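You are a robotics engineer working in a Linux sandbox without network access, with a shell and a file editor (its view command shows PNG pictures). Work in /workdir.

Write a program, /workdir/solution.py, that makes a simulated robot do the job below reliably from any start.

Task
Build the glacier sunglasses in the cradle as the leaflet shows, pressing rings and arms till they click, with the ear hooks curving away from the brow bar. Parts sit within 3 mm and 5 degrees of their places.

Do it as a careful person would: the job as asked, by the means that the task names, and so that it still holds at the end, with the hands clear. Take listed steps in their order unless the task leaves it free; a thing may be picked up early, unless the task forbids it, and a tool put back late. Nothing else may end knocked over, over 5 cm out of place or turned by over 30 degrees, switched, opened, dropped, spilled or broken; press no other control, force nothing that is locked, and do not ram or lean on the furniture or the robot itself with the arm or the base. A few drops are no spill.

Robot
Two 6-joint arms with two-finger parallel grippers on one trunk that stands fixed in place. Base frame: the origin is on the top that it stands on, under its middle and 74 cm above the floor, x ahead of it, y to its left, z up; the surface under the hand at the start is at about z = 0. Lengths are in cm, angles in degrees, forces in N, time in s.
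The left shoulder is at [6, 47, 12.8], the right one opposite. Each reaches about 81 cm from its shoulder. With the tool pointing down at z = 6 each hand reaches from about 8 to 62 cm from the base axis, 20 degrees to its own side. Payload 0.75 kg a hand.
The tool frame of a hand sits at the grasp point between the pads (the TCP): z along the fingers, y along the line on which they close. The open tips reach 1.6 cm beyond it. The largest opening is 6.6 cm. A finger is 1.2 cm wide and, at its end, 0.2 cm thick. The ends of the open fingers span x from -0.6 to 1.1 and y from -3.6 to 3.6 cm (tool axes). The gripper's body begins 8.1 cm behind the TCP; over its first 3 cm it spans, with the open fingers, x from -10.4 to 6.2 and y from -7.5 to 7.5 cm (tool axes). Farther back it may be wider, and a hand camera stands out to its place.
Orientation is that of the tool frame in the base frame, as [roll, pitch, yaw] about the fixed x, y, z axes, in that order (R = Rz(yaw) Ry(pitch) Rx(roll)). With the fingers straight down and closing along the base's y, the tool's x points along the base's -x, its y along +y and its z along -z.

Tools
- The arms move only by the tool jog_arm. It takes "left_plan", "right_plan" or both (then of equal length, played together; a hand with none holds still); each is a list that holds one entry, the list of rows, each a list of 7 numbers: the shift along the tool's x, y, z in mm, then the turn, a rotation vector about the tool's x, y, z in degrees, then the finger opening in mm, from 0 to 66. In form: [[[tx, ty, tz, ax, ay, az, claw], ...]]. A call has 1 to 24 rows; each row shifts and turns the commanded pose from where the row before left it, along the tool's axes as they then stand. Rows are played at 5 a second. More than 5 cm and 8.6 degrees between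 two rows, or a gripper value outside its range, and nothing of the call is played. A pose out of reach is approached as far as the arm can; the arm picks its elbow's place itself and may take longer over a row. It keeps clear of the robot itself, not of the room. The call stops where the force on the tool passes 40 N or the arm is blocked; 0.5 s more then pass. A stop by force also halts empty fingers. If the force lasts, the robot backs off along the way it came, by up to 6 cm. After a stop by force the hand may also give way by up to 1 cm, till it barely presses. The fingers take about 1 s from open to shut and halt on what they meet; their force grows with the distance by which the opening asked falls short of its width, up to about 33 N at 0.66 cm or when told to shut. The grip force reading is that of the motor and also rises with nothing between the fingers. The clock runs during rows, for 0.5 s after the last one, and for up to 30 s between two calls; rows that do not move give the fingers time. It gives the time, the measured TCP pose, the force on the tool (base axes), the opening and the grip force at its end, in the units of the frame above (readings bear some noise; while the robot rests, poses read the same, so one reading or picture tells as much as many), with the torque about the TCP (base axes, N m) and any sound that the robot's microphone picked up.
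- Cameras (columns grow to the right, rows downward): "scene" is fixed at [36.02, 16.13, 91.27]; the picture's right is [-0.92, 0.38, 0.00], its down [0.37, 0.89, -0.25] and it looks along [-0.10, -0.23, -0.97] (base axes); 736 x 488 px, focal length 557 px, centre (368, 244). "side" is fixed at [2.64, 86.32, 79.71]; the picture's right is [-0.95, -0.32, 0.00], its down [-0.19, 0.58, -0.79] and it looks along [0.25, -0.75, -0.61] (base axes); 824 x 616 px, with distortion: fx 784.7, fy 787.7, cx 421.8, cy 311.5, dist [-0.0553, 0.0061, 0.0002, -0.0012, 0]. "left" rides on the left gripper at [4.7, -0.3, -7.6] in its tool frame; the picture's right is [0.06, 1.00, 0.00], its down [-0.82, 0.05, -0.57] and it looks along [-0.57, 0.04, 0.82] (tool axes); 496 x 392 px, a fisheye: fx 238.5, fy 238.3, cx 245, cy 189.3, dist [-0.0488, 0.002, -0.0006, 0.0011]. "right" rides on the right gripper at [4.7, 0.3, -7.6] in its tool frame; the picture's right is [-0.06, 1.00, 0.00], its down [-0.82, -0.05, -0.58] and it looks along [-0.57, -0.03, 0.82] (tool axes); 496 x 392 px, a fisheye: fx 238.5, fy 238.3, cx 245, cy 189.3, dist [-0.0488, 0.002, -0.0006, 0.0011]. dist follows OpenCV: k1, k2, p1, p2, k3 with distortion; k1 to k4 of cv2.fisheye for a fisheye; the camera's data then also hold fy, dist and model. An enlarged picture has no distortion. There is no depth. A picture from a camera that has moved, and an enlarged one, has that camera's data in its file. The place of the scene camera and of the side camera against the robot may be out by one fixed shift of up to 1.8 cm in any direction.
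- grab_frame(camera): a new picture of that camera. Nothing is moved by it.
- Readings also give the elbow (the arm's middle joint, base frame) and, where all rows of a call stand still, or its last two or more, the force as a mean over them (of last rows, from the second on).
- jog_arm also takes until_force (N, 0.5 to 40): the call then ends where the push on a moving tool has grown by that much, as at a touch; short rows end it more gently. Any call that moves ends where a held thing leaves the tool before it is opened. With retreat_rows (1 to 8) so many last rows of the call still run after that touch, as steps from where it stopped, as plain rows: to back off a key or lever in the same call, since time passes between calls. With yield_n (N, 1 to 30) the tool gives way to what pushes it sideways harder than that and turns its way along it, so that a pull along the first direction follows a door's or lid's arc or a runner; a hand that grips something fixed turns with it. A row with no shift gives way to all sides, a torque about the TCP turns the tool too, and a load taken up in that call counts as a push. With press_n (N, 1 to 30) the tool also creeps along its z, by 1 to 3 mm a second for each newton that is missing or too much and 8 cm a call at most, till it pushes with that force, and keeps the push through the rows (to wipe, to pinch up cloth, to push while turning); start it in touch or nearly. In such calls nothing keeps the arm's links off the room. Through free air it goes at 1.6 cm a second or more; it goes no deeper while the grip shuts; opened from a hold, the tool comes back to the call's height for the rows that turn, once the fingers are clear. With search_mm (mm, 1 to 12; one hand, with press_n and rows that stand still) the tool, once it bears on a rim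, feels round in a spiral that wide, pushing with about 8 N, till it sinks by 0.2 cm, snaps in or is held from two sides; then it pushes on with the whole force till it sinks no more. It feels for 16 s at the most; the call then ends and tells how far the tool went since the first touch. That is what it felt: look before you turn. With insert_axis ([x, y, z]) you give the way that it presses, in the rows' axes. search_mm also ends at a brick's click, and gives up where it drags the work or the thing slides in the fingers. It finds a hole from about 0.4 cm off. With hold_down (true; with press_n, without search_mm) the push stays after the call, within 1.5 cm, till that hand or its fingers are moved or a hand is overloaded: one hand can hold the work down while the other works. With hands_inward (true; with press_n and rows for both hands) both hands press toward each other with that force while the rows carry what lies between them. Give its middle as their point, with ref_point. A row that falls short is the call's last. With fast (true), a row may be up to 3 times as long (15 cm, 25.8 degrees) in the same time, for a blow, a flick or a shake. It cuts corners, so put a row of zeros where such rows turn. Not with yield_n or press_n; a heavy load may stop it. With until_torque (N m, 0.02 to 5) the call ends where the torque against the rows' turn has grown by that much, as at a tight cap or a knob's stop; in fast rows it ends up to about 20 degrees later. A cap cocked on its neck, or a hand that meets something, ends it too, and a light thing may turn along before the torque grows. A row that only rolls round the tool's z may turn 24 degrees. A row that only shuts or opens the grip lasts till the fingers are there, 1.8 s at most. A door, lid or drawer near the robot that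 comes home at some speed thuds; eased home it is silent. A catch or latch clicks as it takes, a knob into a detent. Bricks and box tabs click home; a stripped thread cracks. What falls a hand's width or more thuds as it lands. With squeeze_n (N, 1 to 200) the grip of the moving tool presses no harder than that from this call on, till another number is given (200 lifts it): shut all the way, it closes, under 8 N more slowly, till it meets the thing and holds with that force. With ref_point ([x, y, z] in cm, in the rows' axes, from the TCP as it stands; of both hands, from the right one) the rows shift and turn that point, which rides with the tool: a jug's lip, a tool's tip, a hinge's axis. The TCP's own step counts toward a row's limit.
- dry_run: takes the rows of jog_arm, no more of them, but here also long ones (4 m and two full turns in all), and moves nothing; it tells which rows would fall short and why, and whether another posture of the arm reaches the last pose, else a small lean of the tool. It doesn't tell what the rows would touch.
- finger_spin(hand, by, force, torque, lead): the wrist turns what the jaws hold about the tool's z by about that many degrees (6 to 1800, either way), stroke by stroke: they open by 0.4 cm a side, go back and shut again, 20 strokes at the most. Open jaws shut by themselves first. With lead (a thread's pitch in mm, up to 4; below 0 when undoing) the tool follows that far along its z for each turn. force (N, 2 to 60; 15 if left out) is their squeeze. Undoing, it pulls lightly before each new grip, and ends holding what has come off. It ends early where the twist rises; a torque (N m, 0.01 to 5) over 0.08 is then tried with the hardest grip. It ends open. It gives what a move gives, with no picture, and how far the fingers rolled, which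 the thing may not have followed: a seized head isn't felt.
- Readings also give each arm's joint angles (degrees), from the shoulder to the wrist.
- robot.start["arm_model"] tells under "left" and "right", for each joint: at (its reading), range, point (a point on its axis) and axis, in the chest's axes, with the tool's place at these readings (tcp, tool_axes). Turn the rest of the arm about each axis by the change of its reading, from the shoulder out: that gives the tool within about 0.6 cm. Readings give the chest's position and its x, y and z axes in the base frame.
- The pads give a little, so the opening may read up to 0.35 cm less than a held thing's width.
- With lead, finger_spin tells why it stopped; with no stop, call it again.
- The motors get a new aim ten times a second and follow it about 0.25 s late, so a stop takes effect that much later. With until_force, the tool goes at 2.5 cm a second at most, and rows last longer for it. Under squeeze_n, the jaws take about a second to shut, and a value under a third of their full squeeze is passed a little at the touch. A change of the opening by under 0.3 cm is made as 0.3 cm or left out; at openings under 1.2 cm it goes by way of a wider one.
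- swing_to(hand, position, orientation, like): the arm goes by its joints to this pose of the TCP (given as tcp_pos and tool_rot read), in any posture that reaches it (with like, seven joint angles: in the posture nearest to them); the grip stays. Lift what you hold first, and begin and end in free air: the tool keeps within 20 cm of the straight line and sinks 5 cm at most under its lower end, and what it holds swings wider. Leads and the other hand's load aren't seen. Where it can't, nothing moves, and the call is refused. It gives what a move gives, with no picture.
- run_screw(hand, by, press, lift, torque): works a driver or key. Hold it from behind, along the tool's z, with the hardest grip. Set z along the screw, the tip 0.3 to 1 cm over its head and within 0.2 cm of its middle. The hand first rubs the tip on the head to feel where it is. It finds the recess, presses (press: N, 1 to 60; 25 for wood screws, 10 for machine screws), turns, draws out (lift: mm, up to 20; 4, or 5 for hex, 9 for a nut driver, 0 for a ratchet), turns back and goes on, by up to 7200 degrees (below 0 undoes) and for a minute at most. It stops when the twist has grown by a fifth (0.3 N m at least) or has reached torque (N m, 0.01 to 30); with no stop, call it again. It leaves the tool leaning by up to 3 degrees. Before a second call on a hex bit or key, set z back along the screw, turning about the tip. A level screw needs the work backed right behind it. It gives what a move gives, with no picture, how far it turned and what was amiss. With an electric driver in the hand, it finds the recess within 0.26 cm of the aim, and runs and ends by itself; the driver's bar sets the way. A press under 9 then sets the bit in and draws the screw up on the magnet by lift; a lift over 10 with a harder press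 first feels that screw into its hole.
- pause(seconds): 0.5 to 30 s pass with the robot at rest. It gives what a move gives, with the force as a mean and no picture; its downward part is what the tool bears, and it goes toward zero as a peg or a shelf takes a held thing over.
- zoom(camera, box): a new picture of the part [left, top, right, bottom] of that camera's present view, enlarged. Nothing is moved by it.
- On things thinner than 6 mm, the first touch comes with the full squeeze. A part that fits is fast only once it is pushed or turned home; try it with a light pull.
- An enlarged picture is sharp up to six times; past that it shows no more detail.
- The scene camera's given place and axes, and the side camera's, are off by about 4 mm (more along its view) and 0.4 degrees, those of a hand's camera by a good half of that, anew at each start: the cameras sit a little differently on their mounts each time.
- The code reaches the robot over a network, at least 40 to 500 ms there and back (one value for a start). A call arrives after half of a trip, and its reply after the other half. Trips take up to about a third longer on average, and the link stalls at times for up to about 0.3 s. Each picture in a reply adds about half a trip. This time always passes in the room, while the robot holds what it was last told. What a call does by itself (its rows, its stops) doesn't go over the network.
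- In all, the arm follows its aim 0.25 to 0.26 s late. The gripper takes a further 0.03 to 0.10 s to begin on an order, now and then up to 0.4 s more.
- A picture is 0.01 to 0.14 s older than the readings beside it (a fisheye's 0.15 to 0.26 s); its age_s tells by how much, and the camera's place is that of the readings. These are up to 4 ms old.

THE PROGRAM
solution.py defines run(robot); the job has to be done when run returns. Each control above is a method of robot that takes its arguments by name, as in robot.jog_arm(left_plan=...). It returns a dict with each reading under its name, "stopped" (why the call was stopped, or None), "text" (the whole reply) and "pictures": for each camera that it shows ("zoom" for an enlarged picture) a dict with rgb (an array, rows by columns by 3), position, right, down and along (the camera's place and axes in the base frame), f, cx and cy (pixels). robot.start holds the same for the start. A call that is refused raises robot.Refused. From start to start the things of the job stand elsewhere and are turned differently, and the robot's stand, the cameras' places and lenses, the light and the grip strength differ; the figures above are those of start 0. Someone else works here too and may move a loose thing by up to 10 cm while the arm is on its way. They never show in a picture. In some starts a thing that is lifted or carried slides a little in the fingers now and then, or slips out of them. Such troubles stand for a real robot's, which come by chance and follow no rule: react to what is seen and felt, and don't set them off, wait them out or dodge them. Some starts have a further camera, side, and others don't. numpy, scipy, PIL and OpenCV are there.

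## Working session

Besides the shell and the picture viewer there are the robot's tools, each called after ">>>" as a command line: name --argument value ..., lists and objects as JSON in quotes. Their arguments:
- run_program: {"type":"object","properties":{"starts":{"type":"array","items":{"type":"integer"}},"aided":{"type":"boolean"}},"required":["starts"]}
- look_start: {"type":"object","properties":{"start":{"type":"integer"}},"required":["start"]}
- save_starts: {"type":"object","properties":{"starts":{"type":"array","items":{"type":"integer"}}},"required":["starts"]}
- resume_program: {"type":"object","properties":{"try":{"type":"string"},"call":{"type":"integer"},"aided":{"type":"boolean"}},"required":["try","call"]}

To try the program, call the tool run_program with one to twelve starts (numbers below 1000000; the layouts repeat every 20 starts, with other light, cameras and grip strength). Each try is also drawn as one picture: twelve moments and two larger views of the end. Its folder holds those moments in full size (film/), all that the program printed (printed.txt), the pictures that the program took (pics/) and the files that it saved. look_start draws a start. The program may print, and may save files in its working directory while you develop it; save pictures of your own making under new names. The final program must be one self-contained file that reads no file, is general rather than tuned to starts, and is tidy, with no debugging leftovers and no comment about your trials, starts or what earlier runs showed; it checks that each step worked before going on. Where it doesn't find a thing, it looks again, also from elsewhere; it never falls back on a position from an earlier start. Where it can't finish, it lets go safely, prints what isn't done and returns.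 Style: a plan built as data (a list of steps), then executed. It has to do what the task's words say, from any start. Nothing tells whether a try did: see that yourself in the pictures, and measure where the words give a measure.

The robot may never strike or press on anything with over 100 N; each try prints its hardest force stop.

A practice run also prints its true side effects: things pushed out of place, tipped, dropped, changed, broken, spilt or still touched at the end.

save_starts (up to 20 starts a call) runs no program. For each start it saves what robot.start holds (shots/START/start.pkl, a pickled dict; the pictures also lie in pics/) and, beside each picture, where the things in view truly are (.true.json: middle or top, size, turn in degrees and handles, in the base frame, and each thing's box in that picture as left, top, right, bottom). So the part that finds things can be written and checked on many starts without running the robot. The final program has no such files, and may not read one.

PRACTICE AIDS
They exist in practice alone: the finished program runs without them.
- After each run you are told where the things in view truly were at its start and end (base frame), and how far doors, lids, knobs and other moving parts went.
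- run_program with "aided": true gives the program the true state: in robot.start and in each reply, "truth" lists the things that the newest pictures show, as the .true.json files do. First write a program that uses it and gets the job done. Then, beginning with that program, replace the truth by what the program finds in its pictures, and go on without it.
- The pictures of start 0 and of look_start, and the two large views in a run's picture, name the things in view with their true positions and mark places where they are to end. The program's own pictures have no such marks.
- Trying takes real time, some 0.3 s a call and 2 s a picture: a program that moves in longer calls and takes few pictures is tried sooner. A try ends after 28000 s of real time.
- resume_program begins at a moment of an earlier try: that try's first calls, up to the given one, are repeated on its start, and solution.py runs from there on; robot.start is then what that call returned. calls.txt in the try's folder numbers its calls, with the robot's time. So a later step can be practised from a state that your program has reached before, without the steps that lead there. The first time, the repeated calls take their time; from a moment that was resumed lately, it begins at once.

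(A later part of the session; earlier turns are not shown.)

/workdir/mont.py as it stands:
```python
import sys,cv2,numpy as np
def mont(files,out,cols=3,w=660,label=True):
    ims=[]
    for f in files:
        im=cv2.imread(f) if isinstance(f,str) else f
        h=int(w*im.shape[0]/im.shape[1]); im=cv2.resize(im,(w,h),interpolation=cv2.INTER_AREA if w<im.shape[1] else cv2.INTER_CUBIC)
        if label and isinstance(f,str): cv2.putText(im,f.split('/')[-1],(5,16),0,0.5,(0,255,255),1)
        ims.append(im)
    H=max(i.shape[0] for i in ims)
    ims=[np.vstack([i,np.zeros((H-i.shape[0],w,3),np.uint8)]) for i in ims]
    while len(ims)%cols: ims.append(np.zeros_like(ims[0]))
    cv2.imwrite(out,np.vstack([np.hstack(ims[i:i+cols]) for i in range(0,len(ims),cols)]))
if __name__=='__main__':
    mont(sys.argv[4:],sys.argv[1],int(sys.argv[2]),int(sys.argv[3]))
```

```bash
cd /workdir; d=$(ls -d runs/* | tail -1); ls $d $d/pics | tr '\n' ' '; cut -c1-330 $d/printed.txt
```

```text
runs/003_start10: calls.txt film film.png log.pkl pics printed.txt solution.py  runs/003_start10/pics: 000_left.json 000_left.png 000_right.json 000_right.png 000_scene.json 000_scene.png 000_side.json 000_side.png 005_left.json 005_left.png 006_zoom.json 006_zoom.png 007_zoom.json 007_zoom.png 008_zoom.json 008_zoom.png 009_zoom.json 009_zoom.png 010_zoom.json 010_zoom.png 058_left.json 058_left.png 059_zoom.json 059_zoom.png 060_zoom.json 060_zoom.png 061_zoom.json 061_zoom.png 062_zoom.json 062_zoom.png 065_left.json 065_left.png 066_zoom.json 066_zoom.png 069_left.json 069_left.png 070_zoom.json 070_zoom.png right go [30, -40, 25] err [ 0.29 -0.01 -0.08] [ 0.3 -0.  -0.1] None [7.0, 2.6, 3.3]
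left go [33, 10, 20] err [-0.16  0.43  0.1 ] [ 0.2  0.1 -0.1] None [-6.6, 10.1, -5.0]
left go [33, 0, 10] err [ 0.12 -0.3   0.19] [ 0.2  0.1 -0.2] None [-9.6, 16.6, -3.2]
{'position': array([28.38, -0.53, 17.67]), 'right': array([-0.0564,  0.9984,  0.0026]), 'down': array([0.8185, 0.0448, 0.5728]), 'along': array([ 0.5717,  0.0344, -0.8197]), 'f': 202.3, 'cx': 253.6, 'cy': 371.6, 'age_s': 0.241, 'rgb': (496, 496, 3)} [86, 0, 400, 241]
{'position': array([28.38, -0.53, 17.67]), 'right': array([-0.0564,  0.9984,  0.0026]), 'down': array([0.8185, 0.0448, 0.5728]), 'along': array([ 0.5718,  0.0344, -0.8197]), 'f': 807.1, 'cx': -75.1, 'cy': 520.5, 'age_s': 0.242, 'rgb': (496, 496, 3)} [267, 80, 378, 167]
{'position': array([28.38, -0.54, 17.68]), 'right': array([-0.0564,  0.9984,  0.0025]), 'down': array([0.8185, 0.0448, 0.5728]), 'along': array([ 0.5718,  0.0343, -0.8197]), 'f': 1550.3, 'cx': 53.4, 'cy': -24.8, 'age_s': 0.239, 'rgb': (496, 496, 3)} [237, 200, 309, 258]
{'position': array([28.38, -0.54, 17.68]), 'right': array([-0.0564,  0.9984,  0.0025]), 'down': array([0.8185, 0.0449, 0.5729]), 'along': array([ 0.5718,  0.0343, -0.8197]), 'f': 979.9, 'cx': 45.0, 'cy': -366.5, 'age_s': 0.239, 'rgb': (496, 496, 3)} [236, 275, 329, 349]
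{'position': array([28.39, -0.54, 17.68]), 'right': array([-0.0564,  0.9984,  0.0024]), 'down': array([0.8184, 0.0449, 0.5729]), 'along': array([ 0.5719,  0.0342, -0.8197]), 'f': 964.6, 'cx': 862.3, 'cy': 275.6, 'age_s': 0.226, 'rgb': (496, 496, 3)} [77, 151, 159, 217]
{'position': array([28.38, -0.53, 17.67]), 'right': array([-0.0564,  0.9984,  0.0028]), 'down': array([0.8186, 0.0447, 0.5727]), 'along': array([ 0.5717,  0.0345, -0.8198]), 'f': 238.5, 'cx': 245.0, 'cy': 189.3, 'fy': 238.3, 'dist': array([-0.0488,  0.002 , -0.0006,  0.0011]), 'model': 'fisheye', 'age_s': 0.254, 'rgb': (392, 496
[0, 0, 0] [33.14, -0.34, 10.18] [179.8, -0.1, 179.8] [-8.2, 14.8, -3.6] [60.2, 42.4, 0.0, 49.1, 0.0, 88.6, 60.0]
[0, 0, 0] [33.15, -0.35, 10.18] [179.9, -0.1, 179.8] [-8.8, 14.1, -2.7] [60.2, 42.4, 0.0, 49.1, 0.0, 88.6, 60.0]
[1, 0, 0] [33.12, -0.36, 10.17] [179.9, -0.1, 179.9] [-1.1, 2.4, 1.3] [60.2, 42.4, 0.0, 49.1, 0.0, 88.6, 60.1]
[1, 0, 0] [33.06, -0.44, 10.13] [180.0, 0.0, 179.9] [4.4, -5.7, 3.6] [60.3, 42.4, 0.0, 49.1, 0.0, 88.5, 60.2]
[1, 0, 0] [33.0, -0.48, 9.97] [180.0, 0.0, 179.9] [4.4, -9.2, 3.5] [60.4, 42.4, 0.0, 49.5, 0.0, 88.1, 60.2]
[1, 0, 0] [32.97, -0.48, 9.93] [179.9, 0.0, 179.9] [5.4, -9.3, 4.7] [60.4, 42.4, 0.0, 49.5, 0.0, 88.1, 60.3]
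[1, 0, 0] [32.83, -0.45, 9.66] [179.7, -0.1, 179.9] [7.0, -12.5, 3.1] [60.5, 42.4, 0.0, 50.0, 0.0, 87.8, 60.4]
[1, 0, 0] [32.78, -0.44, 9.57] [179.7, -0.1, 179.9] [5.9, -9.9, 4.0] [60.6, 42.4, 0.0, 50.3, 0.0, 87.7, 60.4]
[-1, 0, 0] [32.72, -0.47, 9.56] [179.7, -0.1, 179.9] [2.2, -3.7, -0.2] [60.6, 42.4, 0.0, 50.3, 0.0, 87.7, 60.5]
[-1, 0, 0] [32.72, -0.47, 9.57] [179.7, -0.1, 179.9] [-3.5, 5.7, -3.2] [60.6, 42.4, 0.0, 50.3, 0.0, 87.7, 60.5]
[-1, 0, 0] [32.73, -0.48, 9.58] [179.7, -0.1, 179.9] [-2.8, 4.0, -3.3] [60.6, 42.4, 0.0, 50.2, 0.0, 87.7, 60.5]
[-1, 0, 0] [32.89, -0.44, 9.81] [179.8, -0.1, 179.9] [-7.3, 13.7, -3.3] [60.5, 42.4, 0.0, 49.8, 0.0, 88.0, 60.3]
[-1, 0, 0] [32.91, -0.45, 9.83] [179.8, 0.0, 179.9] [-8.0, 13.7, -4.1] [60.5, 42.4, 0.0, 49.7, 0.0, 88.0, 60.3]
[-1, 0, 0] [33.07, -0.43, 9.97] [-180.0, 0.0, 179.9] [-9.5, 16.5, -5.3] [60.3, 42.4, 0.0, 49.5, 0.0, 88.1, 60.1]
[0, 1, 0] [33.08, -0.43, 9.98] [-180.0, 0.1, 179.9] [-4.5, 9.0, -0.8] [60.3, 42.4, 0.0, 49.4, 0.0, 88.1, 60.1]
[0, 1, 0] [33.14, -0.37, 9.89] [179.9, 0.0, 179.9] [6.0, -10.4, 3.7] [60.2, 42.4, 0.0, 49.6, 0.0, 88.1, 60.0]
[0, 1, 0] [33.12, -0.29, 9.67] [179.7, -0.1, 179.9] [6.4, -11.8, 4.4] [60.2, 42.4, 0.0, 50.0, 0.0, 87.8, 60.0]
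[0, 1, 0] [33.05, -0.16, 9.39] [179.4, -0.3, 179.9] [8.8, -15.9, 2.2] [60.1, 42.4, 0.0, 50.6, 0.0, 87.6, 60.0]
[0, 1, 0] [33.07, -0.14, 9.39] [179.4, -0.3, 179.9] [6.6, -12.1, 2.3] [60.1, 42.4, 0.0, 50.6, 0.0, 87.6, 59.9]
[0, 1, 0] [33.0, 0.03, 9.0] [179.1, -0.5, 179.9] [10.8, -20.4, 0.5] [60.1, 42.4, 0.0, 51.4, 0.0, 87.3, 59.9]
[0, -1, 0] [33.0, 0.04, 9.01] [179.1, -0.5, 179.9] [3.9, -6.9, -1.7] [60.1, 42.3, 0.0, 51.4, 0.0, 87.3, 59.9]
[0, -1, 0] [33.01, 0.03, 9.04] [179.1, -0.4, 179.9] [-2.2, 4.8, -3.8] [60.1, 42.3, 0.0, 51.4, 0.0, 87.3, 59.9]
[0, -1, 0] [33.09, -0.07, 9.26] [179.4, -0.3, 179.9] [-4.7, 8.3, -3.9] [60.1, 42.3, 0.0, 51.0, 0.0, 87.4, 59.9]
[0, -1, 0] [33.15, -0.15, 9.51] [179.6, -0.2, 179.9] [-7.4, 10.7, -4.7] [60.1, 42.3, 0.0, 50.5, 0.0, 87.6, 59.9]
[0, -1, 0] [33.18, -0.21, 9.69] [179.8, -0.1, 179.9] [-7.5, 14.2, -4.7] [60.1, 42.3, 0.0, 50.2, 0.0, 87.7, 59.9]
[0, -1, 0] [33.25, -0.32, 9.95] [180.0, 0.1, 179.9] [-9.6, 16.7, -3.6] [60.1, 42.3, 0.0, 49.7, 0.0, 88.0, 59.9]
[0, 0, 1] [33.25, -0.32, 9.95] [180.0, 0.1, 179.9] [-6.2, 10.7, -1.7] [60.1, 42.4, 0.0, 49.6, 0.0, 88.0, 59.9]
[0, 0, 1] [33.25, -0.33, 9.95] [180.0, 0.1, 179.9] [-4.7, 7.4, -0.6] [60.1, 42.4, 0.0, 49.6, 0.0, 88.0, 59.9]
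[0, 0, 1] [33.25, -0.35, 9.94] [-179.9, 0.1, 179.9] [-2.6, 2.9, 1.9] [60.1, 42.4, 0.0, 49.6, 0.0, 87.9, 60.0]
[0, 0, 1] [33.25, -0.37, 9.82] [180.0, 0.1, 179.9] [-5.0, 9.6, 1.2] [60.1, 42.5, 0.0, 49.6, 0.0, 87.9, 60.0]
[0, 0, 1] [33.27, -0.42, 9.81] [-179.8, 0.2, 179.9] [-2.6, 5.4, 2.0] [60.1, 42.5, 0.0, 49.6, 0.0, 87.7, 60.0]
[0, 0, 1] [33.33, -0.52, 9.75] [-179.6, 0.3, 179.9] [2.4, -3.4, 3.7] [60.1, 42.5, 0.0, 49.7, 0.0, 87.3, 60.0]
[0, 0, -1] [33.32, -0.52, 9.73] [-179.6, 0.3, 179.9] [-2.2, 3.8, 0.4] [60.1, 42.6, 0.0, 49.7, 0.0, 87.3, 60.0]
[0, 0, -1] [33.27, -0.45, 9.69] [-179.9, 0.1, 179.9] [-7.6, 13.5, -3.4] [60.1, 42.6, 0.0, 49.6, 0.0, 87.6, 60.0]
[0, 0, -1] [33.27, -0.45, 9.69] [-179.9, 0.1, 179.9] [-3.9, 9.1, -1.3] [60.1, 42.6, 0.0, 49.6, 0.0, 87.6, 60.0]
[0, 0, -1] [33.23, -0.39, 9.69] [179.9, 0.1, 179.9] [-6.9, 12.2, -4.3] [60.1, 42.6, 0.0, 49.6, 0.0, 87.8, 60.0]
[0, 0, -1] [33.22, -0.39, 9.7] [179.9, 0.0, 179.9] [-3.6, 6.5, -2.8] [60.1, 42.7, 0.0, 49.6, 0.0, 87.9, 60.0]
[0, 0, -1] [33.22, -0.39, 9.7] [179.9, 0.0, 179.9] [-2.4, 6.7, -2.9] [60.1, 42.7, 0.0, 49.6, 0.0, 87.9, 60.0]
left go [33, 16, 10] err [-0.08 -0.22  0.  ] [0.3 0.2 0.3] None [7.8, -10.4, 0.0]
left go [40, 16, 7] err [-0.25  0.29  0.39] [-0.4  0.  -0. ] None [-8.5, 8.3, -0.3]
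left go [31, 16, 8] err [ 0.05 -0.12 -0.54] [-0.1  0.2 -0.2] None [7.3, -9.0, -0.2]
left go [31, 21.2, 5] err [ 0.2  -0.08  0.03] [ 0.2 -0.   0. ] None [7.1, -7.8, -2.8]
left go [31, 21.2, 5] err [ 0.08 -0.02  0.04] [-0.2 -0.1 -0. ] None [5.1, -4.8, -2.7]
```

```bash
cd /workdir; d=runs/003_start10/pics; python3 mont.py pics/m1.png 4 496 $d/005_left.png $d/00[6-9]_zoom.png $d/010_zoom.png $d/058_left.png $d/059_zoom.png $d/06[0-2]_zoom.png $d/065_left.png $d/066_zoom.png $d/069_left.png $d/070_zoom.png
```

```text
(no output)
```

View /workdir/pics/m1.png

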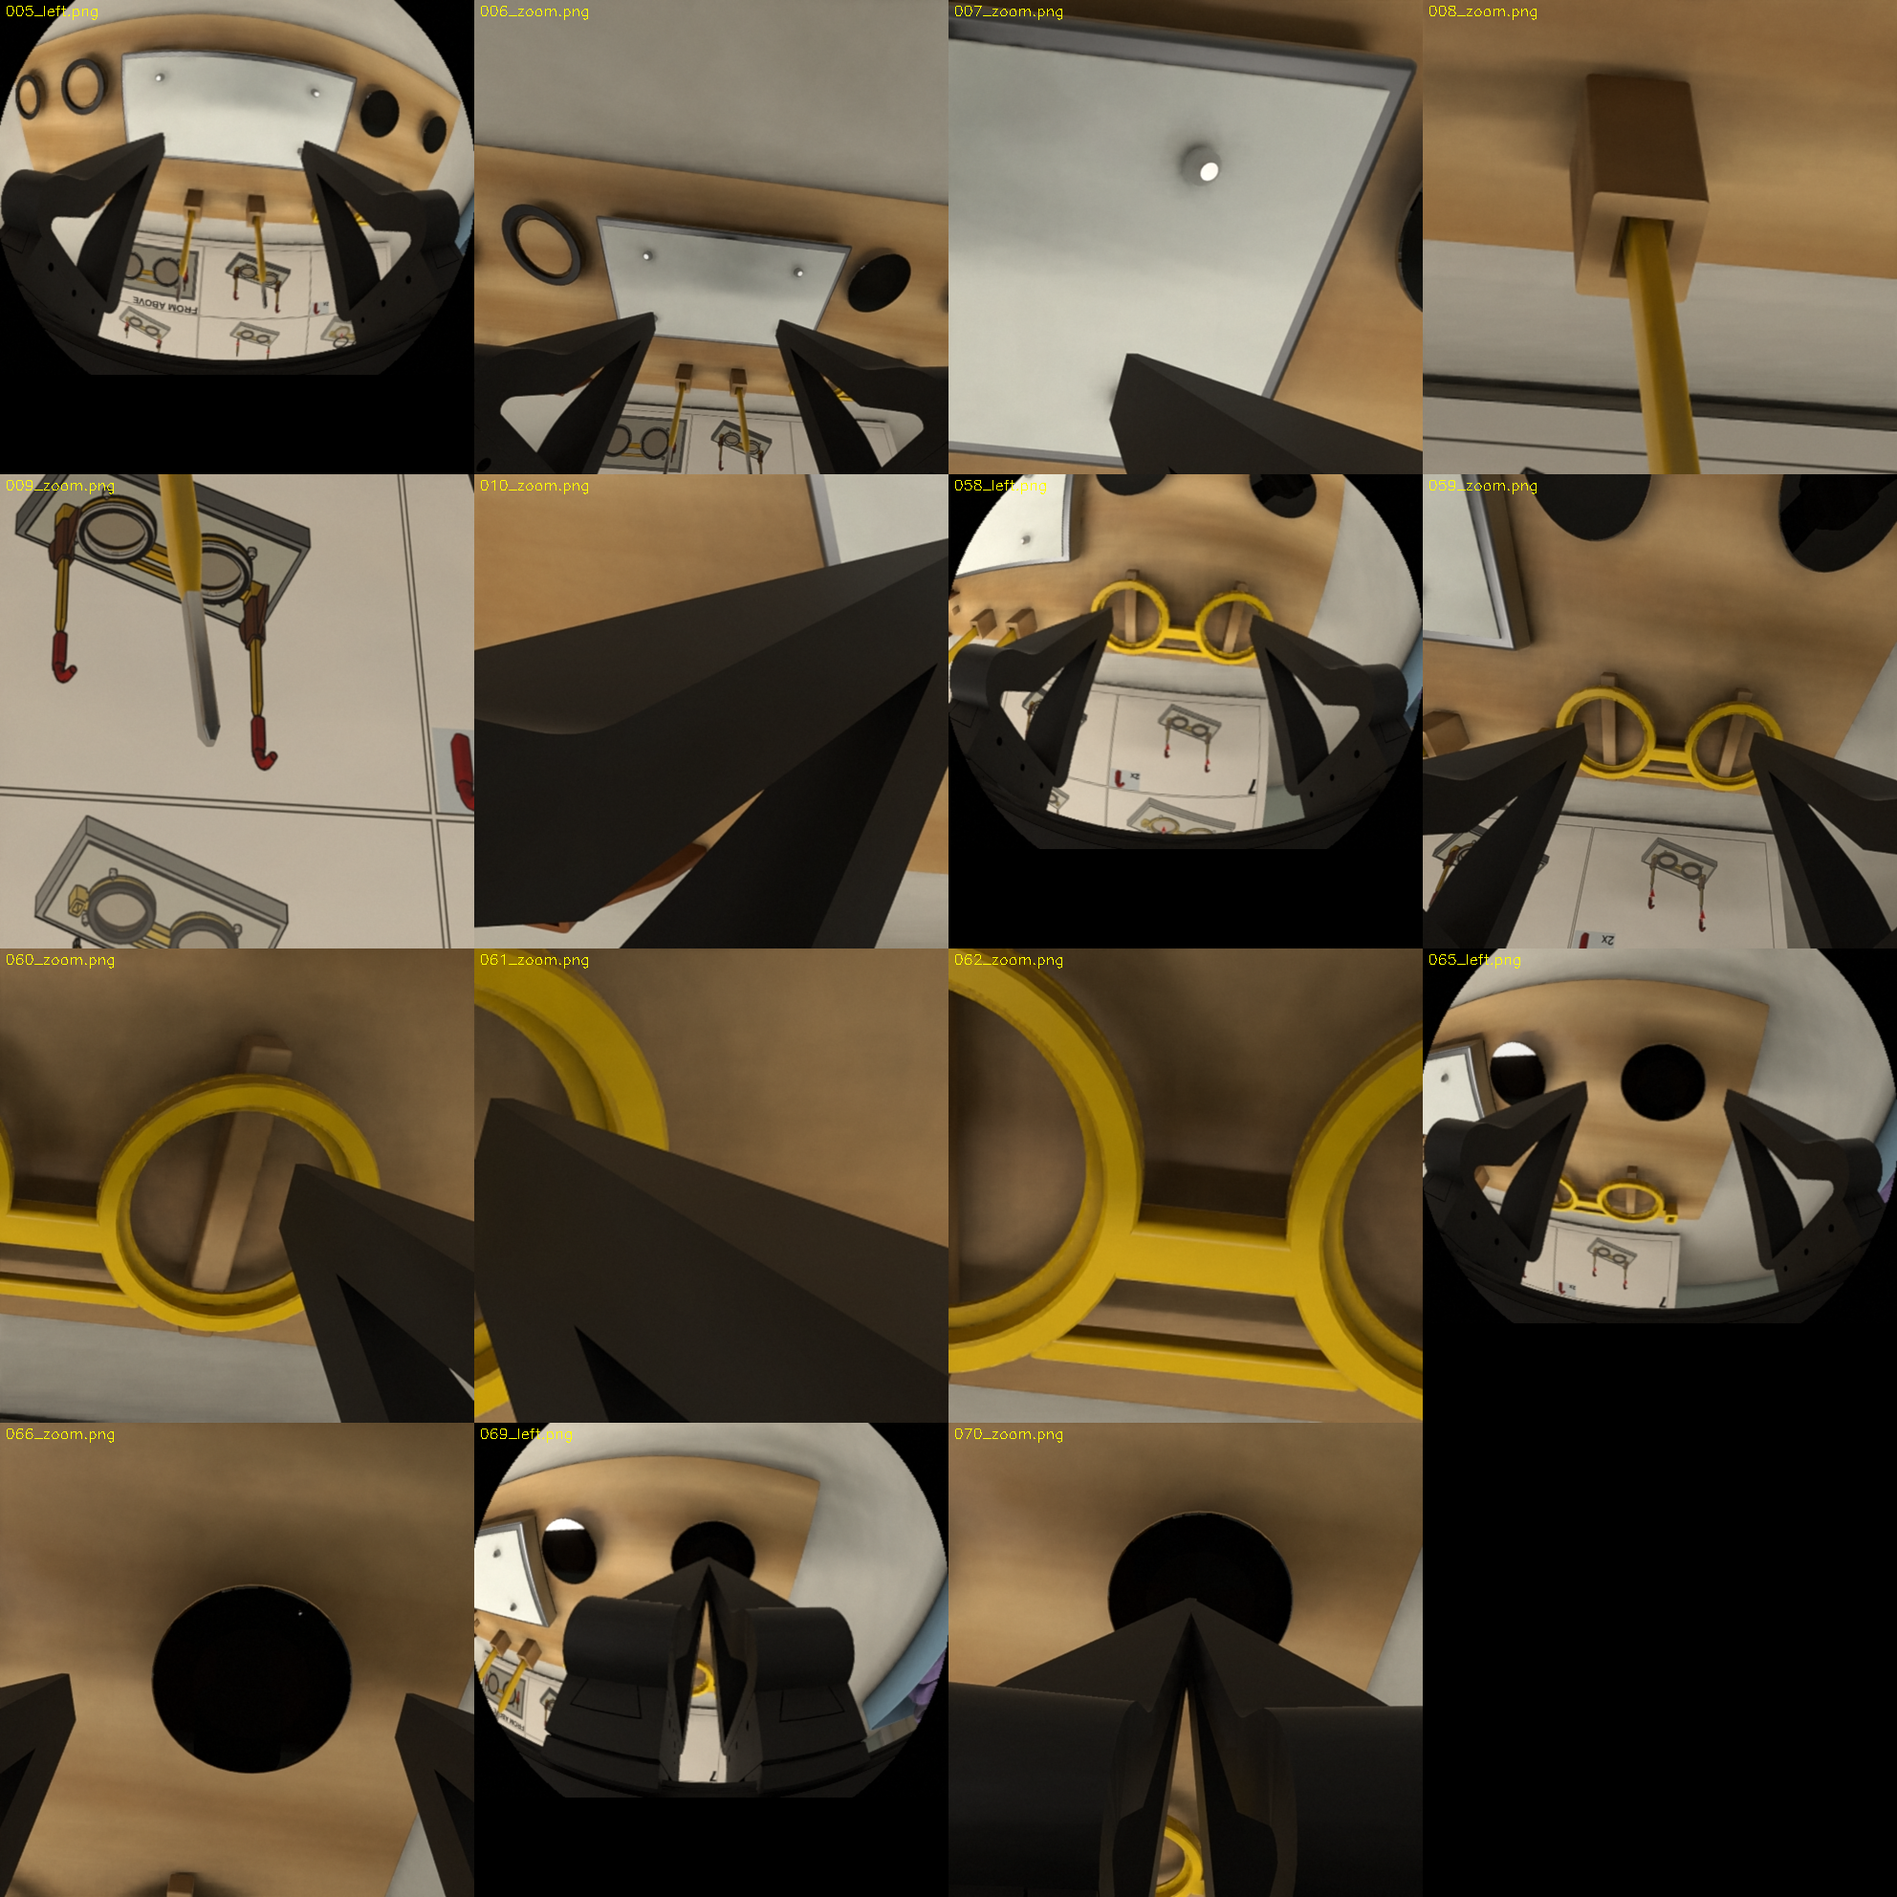

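```bash
cd /workdir; df -h . | tail -1; mkdir -p src; cat > src/kin0.py <<'EOF'
import numpy as np, cv2, pickle, time
from scipy.spatial.transform import Rotation as Rot
JOINTS=[0,1,3,4,5,6]
def rotv(v): return Rot.from_rotvec(v).as_matrix()
def logr(R): return Rot.from_matrix(R).as_rotvec()
def pose(p=(0,0,0),R=None):
    T=np.eye(4); T[:3,3]=p
    if R is not None: T[:3,:3]=R
    return T
def inv(T):
    return pose(-T[:3,:3].T@T[:3,3],T[:3,:3].T)
def eul(r): return Rot.from_euler('xyz',r,degrees=True).as_matrix()
DOWN=eul([180,0,180])
def ori(yaw=0,tilt=0,roll=0):
    return eul([0,0,yaw])@eul([0,-tilt,0])@eul([roll,0,0])@DOWN
class Chain:
    def __init__(s,start,h):
        m=start['arm_model'][h]; c=np.array(start['chest position'])
        s.q0=np.radians(m['at'])[JOINTS]; s.pt=np.array(m['point'])[JOINTS]+c
        ax=np.array(m['axis'])[JOINTS]; s.ax=ax/np.linalg.norm(ax,axis=1)[:,None]
        u,_,v=np.linalg.svd(np.array(m['tool_axes']).T)
        s.T0=pose(np.array(m['tcp'])+c,u@v); s.lim=np.radians(m['range'])[JOINTS]
    def fk(s,q,jac=False):
        T=np.eye(4); P=[];A=[]
        Rs=rotv(s.ax*(q-s.q0)[:,None])
        for i in range(6):
            P.append(T[:3,:3]@s.pt[i]+T[:3,3]); A.append(T[:3,:3]@s.ax[i])
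            T=T@pose(s.pt[i]-Rs[i]@s.pt[i],Rs[i])
        T=T@s.T0
        if not jac: return T
        P=np.array(P);A=np.array(A)
        return T,np.hstack([np.cross(A,T[:3,3]-P),A]).T
    def ik(s,T,q):
        q=q.copy()
        for _ in range(60):
            F,J=s.fk(q,True)
            e=np.r_[T[:3,3]-F[:3,3],logr(T[:3,:3]@F[:3,:3].T)]
            if np.abs(e).max()<1e-6: break
            d=np.linalg.solve(J,e); q+=d*min(1,0.3/np.abs(d).max())
        return q
def reading(r,h): return pose(r[h+'_tcp_pos'],eul(r[h+'_tool_rot']))
def row(A,B,claw):
    D=inv(A)@B
    return [*map(float,D[:3,3]*10),*map(float,np.degrees(logr(D[:3,:3]))),float(claw)]
def between(A,B,step=3.0,ang=7):
    rv=logr(B[:3,:3]@A[:3,:3].T); d=B[:3,3]-A[:3,3]
    n=int(max(1,np.ceil(np.linalg.norm(d)/step),np.ceil(np.degrees(np.linalg.norm(rv))/ang)))
    return [pose(A[:3,3]+d*k/n,rotv(rv*k/n)@A[:3,:3]) for k in range(1,n+1)]
def proj(c,P):
    d=np.array(P,float)-c['position']
    x,y,z=d@c['right'],d@c['down'],d@c['along']
    if c.get('model')=='fisheye':
        r=np.hypot(x,y); th=np.arctan2(r,z); k=c['dist']
        td=th*(1+k[0]*th**2+k[1]*th**4+k[2]*th**6+k[3]*th**8)
        return c['cx']+c['f']*td*x/r, c['cy']+c['fy']*td*y/r
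    return c['cx']+c['f']*x/z, c['cy']+c['f']*y/z
class X:
    def __init__(s,robot):
        s.robot=robot; s.r=robot.start; s.log=[]; s.claw={'left':66,'right':66}
        s.cmd={h:reading(s.r,h) for h in s.claw}; s.ch={h:Chain(robot.start,h) for h in s.claw} if 'arm_model' in robot.start else None
        s.rec('start'); s.cam={}
    def rec(s,tag,**kw):
        s.log.append(dict(tag=tag,r={k:v for k,v in s.r.items() if k!='pictures'},cmd=dict(s.cmd),**kw))
    def play(s,h,poses,claw=None,tag='',**kw):
        if claw is not None: s.claw[h]=claw
        rows=[]
        for B in poses: rows.append(row(s.cmd[h],B,s.claw[h])); s.cmd[h]=B
        for i in range(0,len(rows),24):
            s.r=s.robot.jog_arm(**{h+'_plan':[rows[i:i+24]]},**kw)
        if s.r['stopped']: print('STOPPED',s.r['stopped'])
        s.rec(tag,h=h)
    def go(s,h,p,R,claw=None,**kw): s.play(h,between(s.cmd[h],pose(p,R)),claw,**kw)
    def q(s,h): return np.radians(s.r[h+'_joint angles'])[JOINTS]
    def grab(s,cam,tag=''):
        r=s.robot.grab_frame(camera=cam); c=r['pictures'][cam]; s.cam[cam]=c
        s.rec(tag,cam=cam,pic={k:v for k,v in c.items() if k!='rgb'},png=cv2.imencode('.png',c['rgb'][:,:,::-1])[1],truth=r.get('truth')); return c
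    def zoombox(s,cam,box,tag=''):
        try: c=s.robot.zoom(camera=cam,box=box)['pictures']['zoom']
        except Exception as e: print('zoom',box,e); return
        s.rec(tag,cam=cam,box=box,pic={k:v for k,v in c.items() if k!='rgb'},png=cv2.imencode('.png',c['rgb'][:,:,::-1])[1]); return c
    def zoom(s,cam,P,size,tag=''):
        c=s.cam[cam]; H,W=c['rgb'].shape[:2]
        u,v=proj(c,P); d=np.linalg.norm(np.array(P)-c['position']); k=size*c['f']/d
        a=1 if cam in('left','right') else W/H
        return s.zoombox(cam,[int(max(0,u-k*a)),int(max(0,v-k)),int(min(W,u+k*a)),int(min(H,v+k))],tag)
    def save(s): pickle.dump(s.log,open('log.pkl','wb'))
EOF
cat src/kin0.py > solution.py; cat >> solution.py <<'EOF'
def run(robot):
    x=X(robot)
    x.go('right',[30,-35,25],DOWN)
    h='left'; ch=x.ch[h]
    y0=[t for t in robot.start['truth'] if t['name']=='frame cradle'][0]['centre'][1]
    x.go(h,[33,y0+5,22],ori(-45,10))
    x.go(h,[35,y0+1,14],ori(-60,10))
    q0=ch.ik(x.cmd[h],x.q(h))
    tri=list(range(1,9))+list(range(7,-9,-1))+list(range(-7,1))
    amp=np.radians([.12,.25,.2,.3,.3,.3])
    for k,t in enumerate(tri):
        x.play(h,[ch.fk(q0+amp*t)],tag='tri')
        if k%2==1: x.grab(h,'tri')
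    rng=np.random.default_rng(0); q=q0.copy()
    for k in range(40):
        q=q0+np.radians(rng.normal(size=6)*[.6,1,.8,1.2,1.2,1.2])
        x.play(h,[ch.fk(q)]*(1+k%3),tag='rand')
        if k%4==1: x.grab(h,'rand')
    for k in range(3):
        x.r=robot.pause(seconds=4); x.rec('pause',h=h)
    x.grab(h,'rand')
    x.save()
EOF
```

```text
/dev/vda        252G  1.5G   80G   2% /
```

>>> run_program --starts '[10,12,13]' --aided true

```text
start 10: the program ran to its end; ended at 95 s after 105 calls; force stops 0; side effects: none; picture: runs/004_start10/film.png
truly, at the start (base frame, cm): glacier frame middle [41.5, 16.2, 2.1], turned -90.0 degrees; dark lens middle [31.0, 21.2, 1.9], turned -90.0 degrees; side shield middle [39.4, -11.1, 2.1], turned 178.0 degrees; ear hook middle [41.1, -20.3, 3.7], turned -90.0 degrees; dark lens middle [31.0, 12.2, 1.9], turned -90.0 degrees; side shield middle [44.8, -16.8, 2.1], turned -12.0 degrees; ear hook middle [41.1, -24.8, 3.7], turned -90.0 degrees; lens ring middle [31.0, -13.8, 1.9], turned -90.0 degrees; temple arm middle [42.7, 2.8, 6.4], turned -90.0 degrees; lens ring middle [31.0, -22.8, 1.9], turned -90.0 degrees; temple arm middle [42.7, -3.2, 6.4], turned -90.0 degrees; frame cradle middle [33.0, -0.3, 1.9], turned -90.0 degrees; small parts board middle [35.5, -0.3, 1.7], turned -90.0 degrees; glacier sunglasses leaflet middle [59.0, 4.5, 13.3], turned -89.0 degrees
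truly, at the end (base frame, cm): glacier frame middle [41.5, 16.2, 2.1], turned -90.0 degrees; dark lens middle [31.0, 21.2, 1.9], turned -90.0 degrees; side shield middle [39.4, -11.1, 2.1], turned 178.0 degrees; ear hook middle [41.1, -20.3, 3.7], turned -90.0 degrees; dark lens middle [31.0, 12.2, 1.9], turned -90.0 degrees; side shield middle [44.8, -16.8, 2.1], turned -12.0 degrees; ear hook middle [41.1, -24.8, 3.7], turned -90.0 degrees; lens ring middle [31.0, -13.8, 1.9], turned -90.0 degrees; temple arm middle [42.7, 2.8, 6.4], turned -90.0 degrees; lens ring middle [31.0, -22.8, 1.9], turned -90.0 degrees; temple arm middle [42.7, -3.2, 6.4], turned -90.0 degrees; frame cradle middle [33.0, -0.3, 1.9], turned -90.0 degrees; small parts board middle [35.5, -0.3, 1.7], turned -90.0 degrees; glacier sunglasses leaflet middle [59.0, 4.5, 13.3], turned -89.0 degrees; orange cloth middle [35.7, -57.7, 2.0], its own corners [[30.0, -52.7, 0.1], [26.6, -59.2, 0.8], [45.3, -60.8, 0.1], [40.5, -48.5, 0.1]], 23% lying open

start 12: the program ran to its end; ended at 94 s after 105 calls; force stops 0; side effects: none; picture: runs/004_start12/film.png
truly, at the start (base frame, cm): glacier frame middle [41.5, 16.2, 2.1], turned -90.0 degrees; dark lens middle [31.0, 21.2, 1.9], turned -90.0 degrees; side shield middle [45.4, -9.5, 2.1], turned -128.0 degrees; ear hook middle [41.1, -20.3, 3.7], turned -90.0 degrees; dark lens middle [31.0, 12.2, 1.9], turned -90.0 degrees; side shield middle [39.8, -12.2, 2.1], turned -117.0 degrees; ear hook middle [41.1, -24.8, 3.7], turned -90.0 degrees; lens ring middle [31.0, -13.8, 1.9], turned -90.0 degrees; temple arm middle [42.7, 2.8, 6.4], turned -90.0 degrees; lens ring middle [31.0, -22.8, 1.9], turned -90.0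 degrees; temple arm middle [42.7, -3.2, 6.4], turned -90.0 degrees; frame cradle middle [33.0, -0.3, 1.9], turned -90.0 degrees; small parts board middle [35.5, -0.3, 1.7], turned -90.0 degrees; glacier sunglasses leaflet middle [59.4, -4.4, 13.3], turned -92.0 degrees; orange cloth middle [35.6, -57.7, 2.0], its own corners [[30.0, -52.7, 0.1], [26.5, -59.2, 0.8], [45.3, -60.9, 0.1], [40.4, -48.5, 0.1]], 23% lying open
truly, at the end (base frame, cm): glacier frame middle [41.5, 16.2, 2.1], turned -90.0 degrees; dark lens middle [31.0, 21.2, 1.9], turned -90.0 degrees; side shield middle [45.4, -9.5, 2.1], turned -128.0 degrees; ear hook middle [41.1, -20.3, 3.7], turned -90.0 degrees; dark lens middle [31.0, 12.2, 1.9], turned -90.0 degrees; side shield middle [39.8, -12.2, 2.1], turned -117.0 degrees; ear hook middle [41.1, -24.8, 3.7], turned -90.0 degrees; lens ring middle [31.0, -13.8, 1.9], turned -90.0 degrees; temple arm middle [42.7, 2.8, 6.4], turned -90.0 degrees; lens ring middle [31.0, -22.8, 1.9], turned -90.0 degrees; temple arm middle [42.7, -3.2, 6.4], turned -90.0 degrees; frame cradle middle [33.0, -0.3, 1.9], turned -90.0 degrees; small parts board middle [35.5, -0.3, 1.7], turned -90.0 degrees; glacier sunglasses leaflet middle [59.4, -4.4, 13.3], turned -92.0 degrees; orange cloth middle [35.6, -57.7, 2.0], its own corners [[30.0, -52.7, 0.1], [26.5, -59.2, 0.8], [45.3, -60.9, 0.1], [40.4, -48.5, 0.1]], 23% lying open

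start 13: the program ran to its end; ended at 97 s after 105 calls; force stops 0; side effects: none; picture: runs/004_start13/film.png
truly, at the start (base frame, cm): glacier frame middle [39.6, 19.1, 2.0], turned -162.0 degrees; dark lens middle [31.0, 21.2, 1.9], turned -90.0 degrees; side shield middle [42.9, -8.6, 2.1], turned -99.0 degrees; ear hook middle [41.1, -20.3, 3.7], turned -90.0 degrees; dark lens middle [31.0, 12.2, 1.9], turned -90.0 degrees; side shield middle [47.5, -15.6, 0.5], turned -97.0 degrees; ear hook middle [41.1, -24.8, 3.7], turned -90.0 degrees; lens ring middle [31.0, -13.8, 1.9], turned -90.0 degrees; temple arm middle [42.7, 2.8, 6.4], turned -90.0 degrees; lens ring middle [31.0, -22.8, 1.9], turned -90.0 degrees; temple arm middle [42.7, -3.2, 6.4], turned -90.0 degrees; frame cradle middle [33.0, -0.3, 1.9], turned -90.0 degrees; small parts board middle [35.5, -0.3, 1.7], turned -90.0 degrees; glacier sunglasses leaflet middle [59.5, 1.1, 13.3], turned -88.0 degrees
truly, at the end (base frame, cm): glacier frame middle [39.6, 19.1, 2.0], turned -162.0 degrees; dark lens middle [31.0, 21.2, 1.9], turned -90.0 degrees; side shield middle [42.9, -8.6, 2.1], turned -99.0 degrees; ear hook middle [41.1, -20.3, 3.7], turned -90.0 degrees; dark lens middle [31.0, 12.2, 1.9], turned -90.0 degrees; side shield middle [47.5, -15.6, 0.5], turned -97.0 degrees; ear hook middle [41.1, -24.8, 3.7], turned -90.0 degrees; lens ring middle [31.0, -13.8, 1.9], turned -90.0 degrees; temple arm middle [42.7, 2.8, 6.4], turned -90.0 degrees; lens ring middle [31.0, -22.8, 1.9], turned -90.0 degrees; temple arm middle [42.7, -3.2, 6.4], turned -90.0 degrees; frame cradle middle [33.0, -0.3, 1.9], turned -90.0 degrees; small parts board middle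 [35.5, -0.3, 1.7], turned -90.0 degrees; glacier sunglasses leaflet middle [59.5, 1.1, 13.3], turned -88.0 degrees; orange cloth middle [35.7, -57.7, 2.0], its own corners [[30.0, -52.7, 0.1], [26.6, -59.2, 0.8], [45.3, -60.8, 0.1], [40.5, -48.5, 0.1]], 23% lying open
```

```bash
cd /workdir; ls -d runs/*; ls -l --time-style=full-iso runs/*/log.pkl
```

```text
runs/002_start10
runs/003_start10
runs/004_start10
runs/004_start12
runs/004_start13
-rw-r--r-- 1 agent agent 10484874 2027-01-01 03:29:48.609171478 +0000 runs/003_start10/log.pkl
-rw-r--r-- 1 agent agent  7461583 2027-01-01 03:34:28.353181702 +0000 runs/004_start10/log.pkl
-rw-r--r-- 1 agent agent  7405671 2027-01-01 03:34:25.817181609 +0000 runs/004_start12/log.pkl
-rw-r--r-- 1 agent agent  8294431 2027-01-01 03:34:31.037181800 +0000 runs/004_start13/log.pkl
```

```bash
cd /workdir; python3 -c "import matplotlib; print(matplotlib.__version__)"; cat > plot.py <<'EOF'
import numpy as np, cv2
COL=[(200,60,0),(0,0,220),(0,150,0),(160,0,160),(0,140,200),(90,90,90),(200,200,0)]
def plot(series,title='',w=620,h=300,dots=True):
    im=np.full((h,w,3),255,np.uint8)
    S=[(np.arange(len(s)),np.array(s,float)) if not isinstance(s,tuple) else (np.array(s[0],float),np.array(s[1],float)) for s in series]
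    X=np.concatenate([s[0] for s in S]);Y=np.concatenate([s[1] for s in S])
    x0,x1,y0,y1=np.nanmin(X),np.nanmax(X),np.nanmin(Y),np.nanmax(Y); x1+=1e-9;y1+=1e-9
    f=lambda x,y:(int(50+(x-x0)/(x1-x0)*(w-60)),int(h-20-(y-y0)/(y1-y0)*(h-40)))
    for t in np.linspace(y0,y1,5):
        cv2.line(im,f(x0,t),f(x1,t),(225,225,225)); cv2.putText(im,'%.3g'%t,(2,f(x0,t)[1]+4),0,.38,(0,0,0))
    for t in np.linspace(x0,x1,5): cv2.putText(im,'%.3g'%t,(f(t,y0)[0]-15,h-5),0,.38,(0,0,0))
    for (x,y),c in zip(S,COL*3):
        P=[f(a,b) for a,b in zip(x,y) if np.isfinite(b)]
        if dots!='only':
            for a,b in zip(P,P[1:]): cv2.line(im,a,b,c,1,cv2.LINE_AA)
        if dots:
            for a in P: cv2.circle(im,a,2,c,-1)
    cv2.putText(im,title,(55,13),0,.45,(0,0,0)); return im
def grid(ims,cols,out):
    ims=list(ims)
    while len(ims)%cols: ims.append(np.full_like(ims[0],255))
    cv2.imwrite(out,np.vstack([np.hstack(ims[i:i+cols]) for i in range(0,len(ims),cols)]))
EOF
cat > an1.py <<'EOF'
import sys; sys.path.insert(0,'src')
from kin0 import *; from plot import *
ims=[]
for s in (10,13):
    L=pickle.load(open(f'runs/004_start{s}/log.pkl','rb')); ch=Chain(L[0]['r'],'left')
    E=[e for e in L if e.get('h')=='left' and e['tag'] in('tri','rand','pause')]
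    q=np.array([np.radians(e['r']['left_joint angles'])[JOINTS] for e in E])
    qp=np.array([ch.ik(reading(e['r'],'left'),a) for e,a in zip(E,q)])
    print('ik-q mean',np.degrees(qp-q).mean(0).round(3),'std',np.degrees(qp-q).std(0).round(3))
    qc=np.array([ch.ik(e['cmd']['left'],a) for e,a in zip(E,q)])
    tau=np.array([ch.fk(a,True)[1].T@np.r_[np.array(e['r']['left_ft_force'])/100,e['r']['left_moment']] for e,a in zip(E,q)])
    for j in range(6):
        ims.append(plot([np.degrees(qc[:,j]),np.degrees(q[:,j])],f'{s} j{j} cmd(blue) meas(red)',w=640,h=260))
    for j in range(6):
        d=np.degrees(qc[:,j]-q[:,j]); k=np.polyfit(d,tau[:,j],1)
        print(s,j,'tau fit',k.round(3),'res',np.std(tau[:,j]-np.polyval(k,d)).round(3),'lag range',d.min().round(2),d.max().round(2))
grid(ims,3,'pics/p.png')
EOF
python3 an1.py
```

```text
ik-q mean [-0.007 -0.003  0.088  0.003 -0.069 -0.01 ] std [0.031 0.049 0.071 0.044 0.063 0.043]
10 0 tau fit [-0.615 -0.037] res 0.3 lag range -0.31 0.19
10 1 tau fit [-0.727  0.137] res 1.385 lag range -1.66 0.76
10 2 tau fit [-2.962  0.101] res 2.4 lag range -1.0 0.81
10 3 tau fit [-0.248  0.05 ] res 0.121 lag range -0.15 0.63
10 4 tau fit [-1.035 -0.502] res 1.947 lag range -0.97 0.52
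10 5 tau fit [-0.057 -0.001] res 0.026 lag range -0.5 0.4
ik-q mean [ 0.032  0.021  0.019 -0.003 -0.034  0.035] std [0.032 0.047 0.066 0.042 0.062 0.042]
13 0 tau fit [-0.482 -0.057] res 0.288 lag range -0.33 0.27
13 1 tau fit [-0.993 -0.042] res 1.336 lag range -1.9 0.61
13 2 tau fit [-4.376  0.296] res 1.948 lag range -0.72 0.88
13 3 tau fit [-0.263  0.022] res 0.128 lag range -0.25 0.61
13 4 tau fit [-0.464 -0.394] res 1.869 lag range -1.07 0.36
13 5 tau fit [-0.094  0.005] res 0.03 lag range -0.36 0.54Traceback (most recent call last):
  File "<string>", line 1, in <module>
    import matplotlib; print(matplotlib.__version__)
    ^^^^^^^^^^^^^^^^^
ModuleNotFoundError: No module named 'matplotlib'
```

View /workdir/pics/p.png

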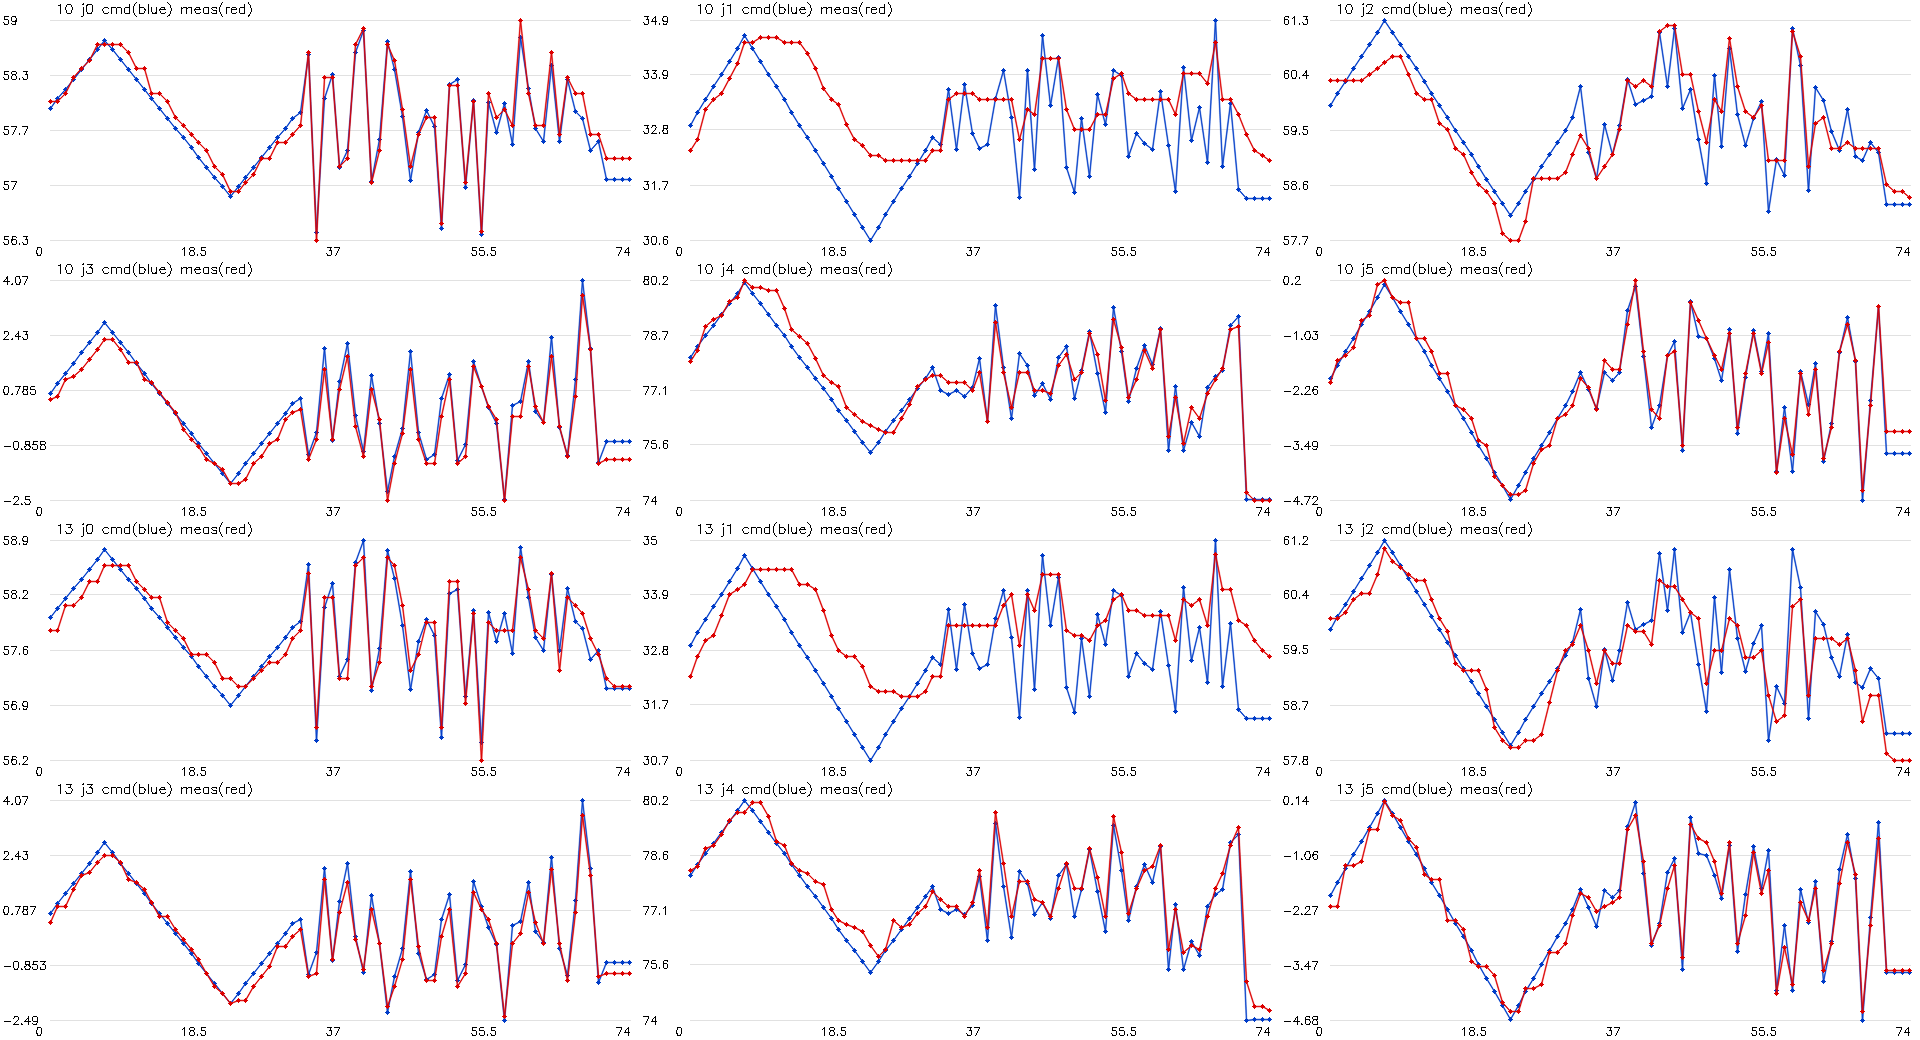

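```bash
cd /workdir; cat src/kin0.py > solution.py; cat >> solution.py <<'EOF'
def run(robot):
    x=X(robot)
    x.go('right',[30,-35,25],DOWN)
    h='left'; ch=x.ch[h]
    y0=[t for t in robot.start['truth'] if t['name']=='frame cradle'][0]['centre'][1]
    x.go(h,[33,y0+5,22],ori(-45,10))
    x.go(h,[35,y0+1,14],ori(-60,10))
    q=ch.ik(x.cmd[h],x.q(h))
    def mv(d,tag):
        nonlocal q
        q=q+np.radians(d); x.play(h,[ch.fk(q)],tag=tag)
    for k in range(8): x.r=robot.pause(seconds=1); x.rec('p',h=h)
    for k in range(8): mv(np.zeros(6),'z')
    for d,n in [([.05,0,0,0,0,0],14),([0,.15,0,0,0,0],12),([0,0,.08,0,0,0],16),([0,0,0,.08,.08,.08],14)]:
        d=np.array(d)
        for k in range(n): mv(d,'r')
        for k in range(n+4): mv(-d,'r')
    for j in range(6):
        for a in (2,-2):
            d=np.zeros(6); d[j]=a; mv(d,'s')
            for k in range(2): x.r=robot.pause(seconds=1); x.rec('p',h=h)
    x.save()
EOF
cat > an2.py <<'EOF'
import sys; sys.path.insert(0,'src')
from kin0 import *; from plot import *
def fuse(ch,r,h):
    q=np.radians(r[h+'_joint angles'])[JOINTS]; F,J=ch.fk(q,True); T=reading(r,h)
    e=np.r_[T[:3,3]-F[:3,3],logr(T[:3,:3]@F[:3,:3].T)]
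    W=np.r_[[1/.01]*3,[1/np.radians(.04)]*3]
    A=np.vstack([J*W[:,None],np.eye(6)/np.radians(.035)])
    return q+np.linalg.lstsq(A,np.r_[e*W,np.zeros(6)],rcond=None)[0]
if __name__=='__main__':
  ims=[]
  for f in sys.argv[1:]:
    L=pickle.load(open(f+'/log.pkl','rb')); ch=Chain(L[0]['r'],'left')
    E=[e for e in L[4:] if e.get('h')=='left']
    q=np.array([fuse(ch,e['r'],'left') for e in E])
    qc=np.array([ch.ik(e['cmd']['left'],a) for e,a in zip(E,q)])
    for j in range(6):
        ims.append(plot([np.degrees(qc[:,j]),np.degrees(q[:,j])],f'{f} j{j} cmd(blue) meas(red)',w=960,h=300))
  grid(ims,2,'pics/p.png')
EOF
```

```text
(no output)
```

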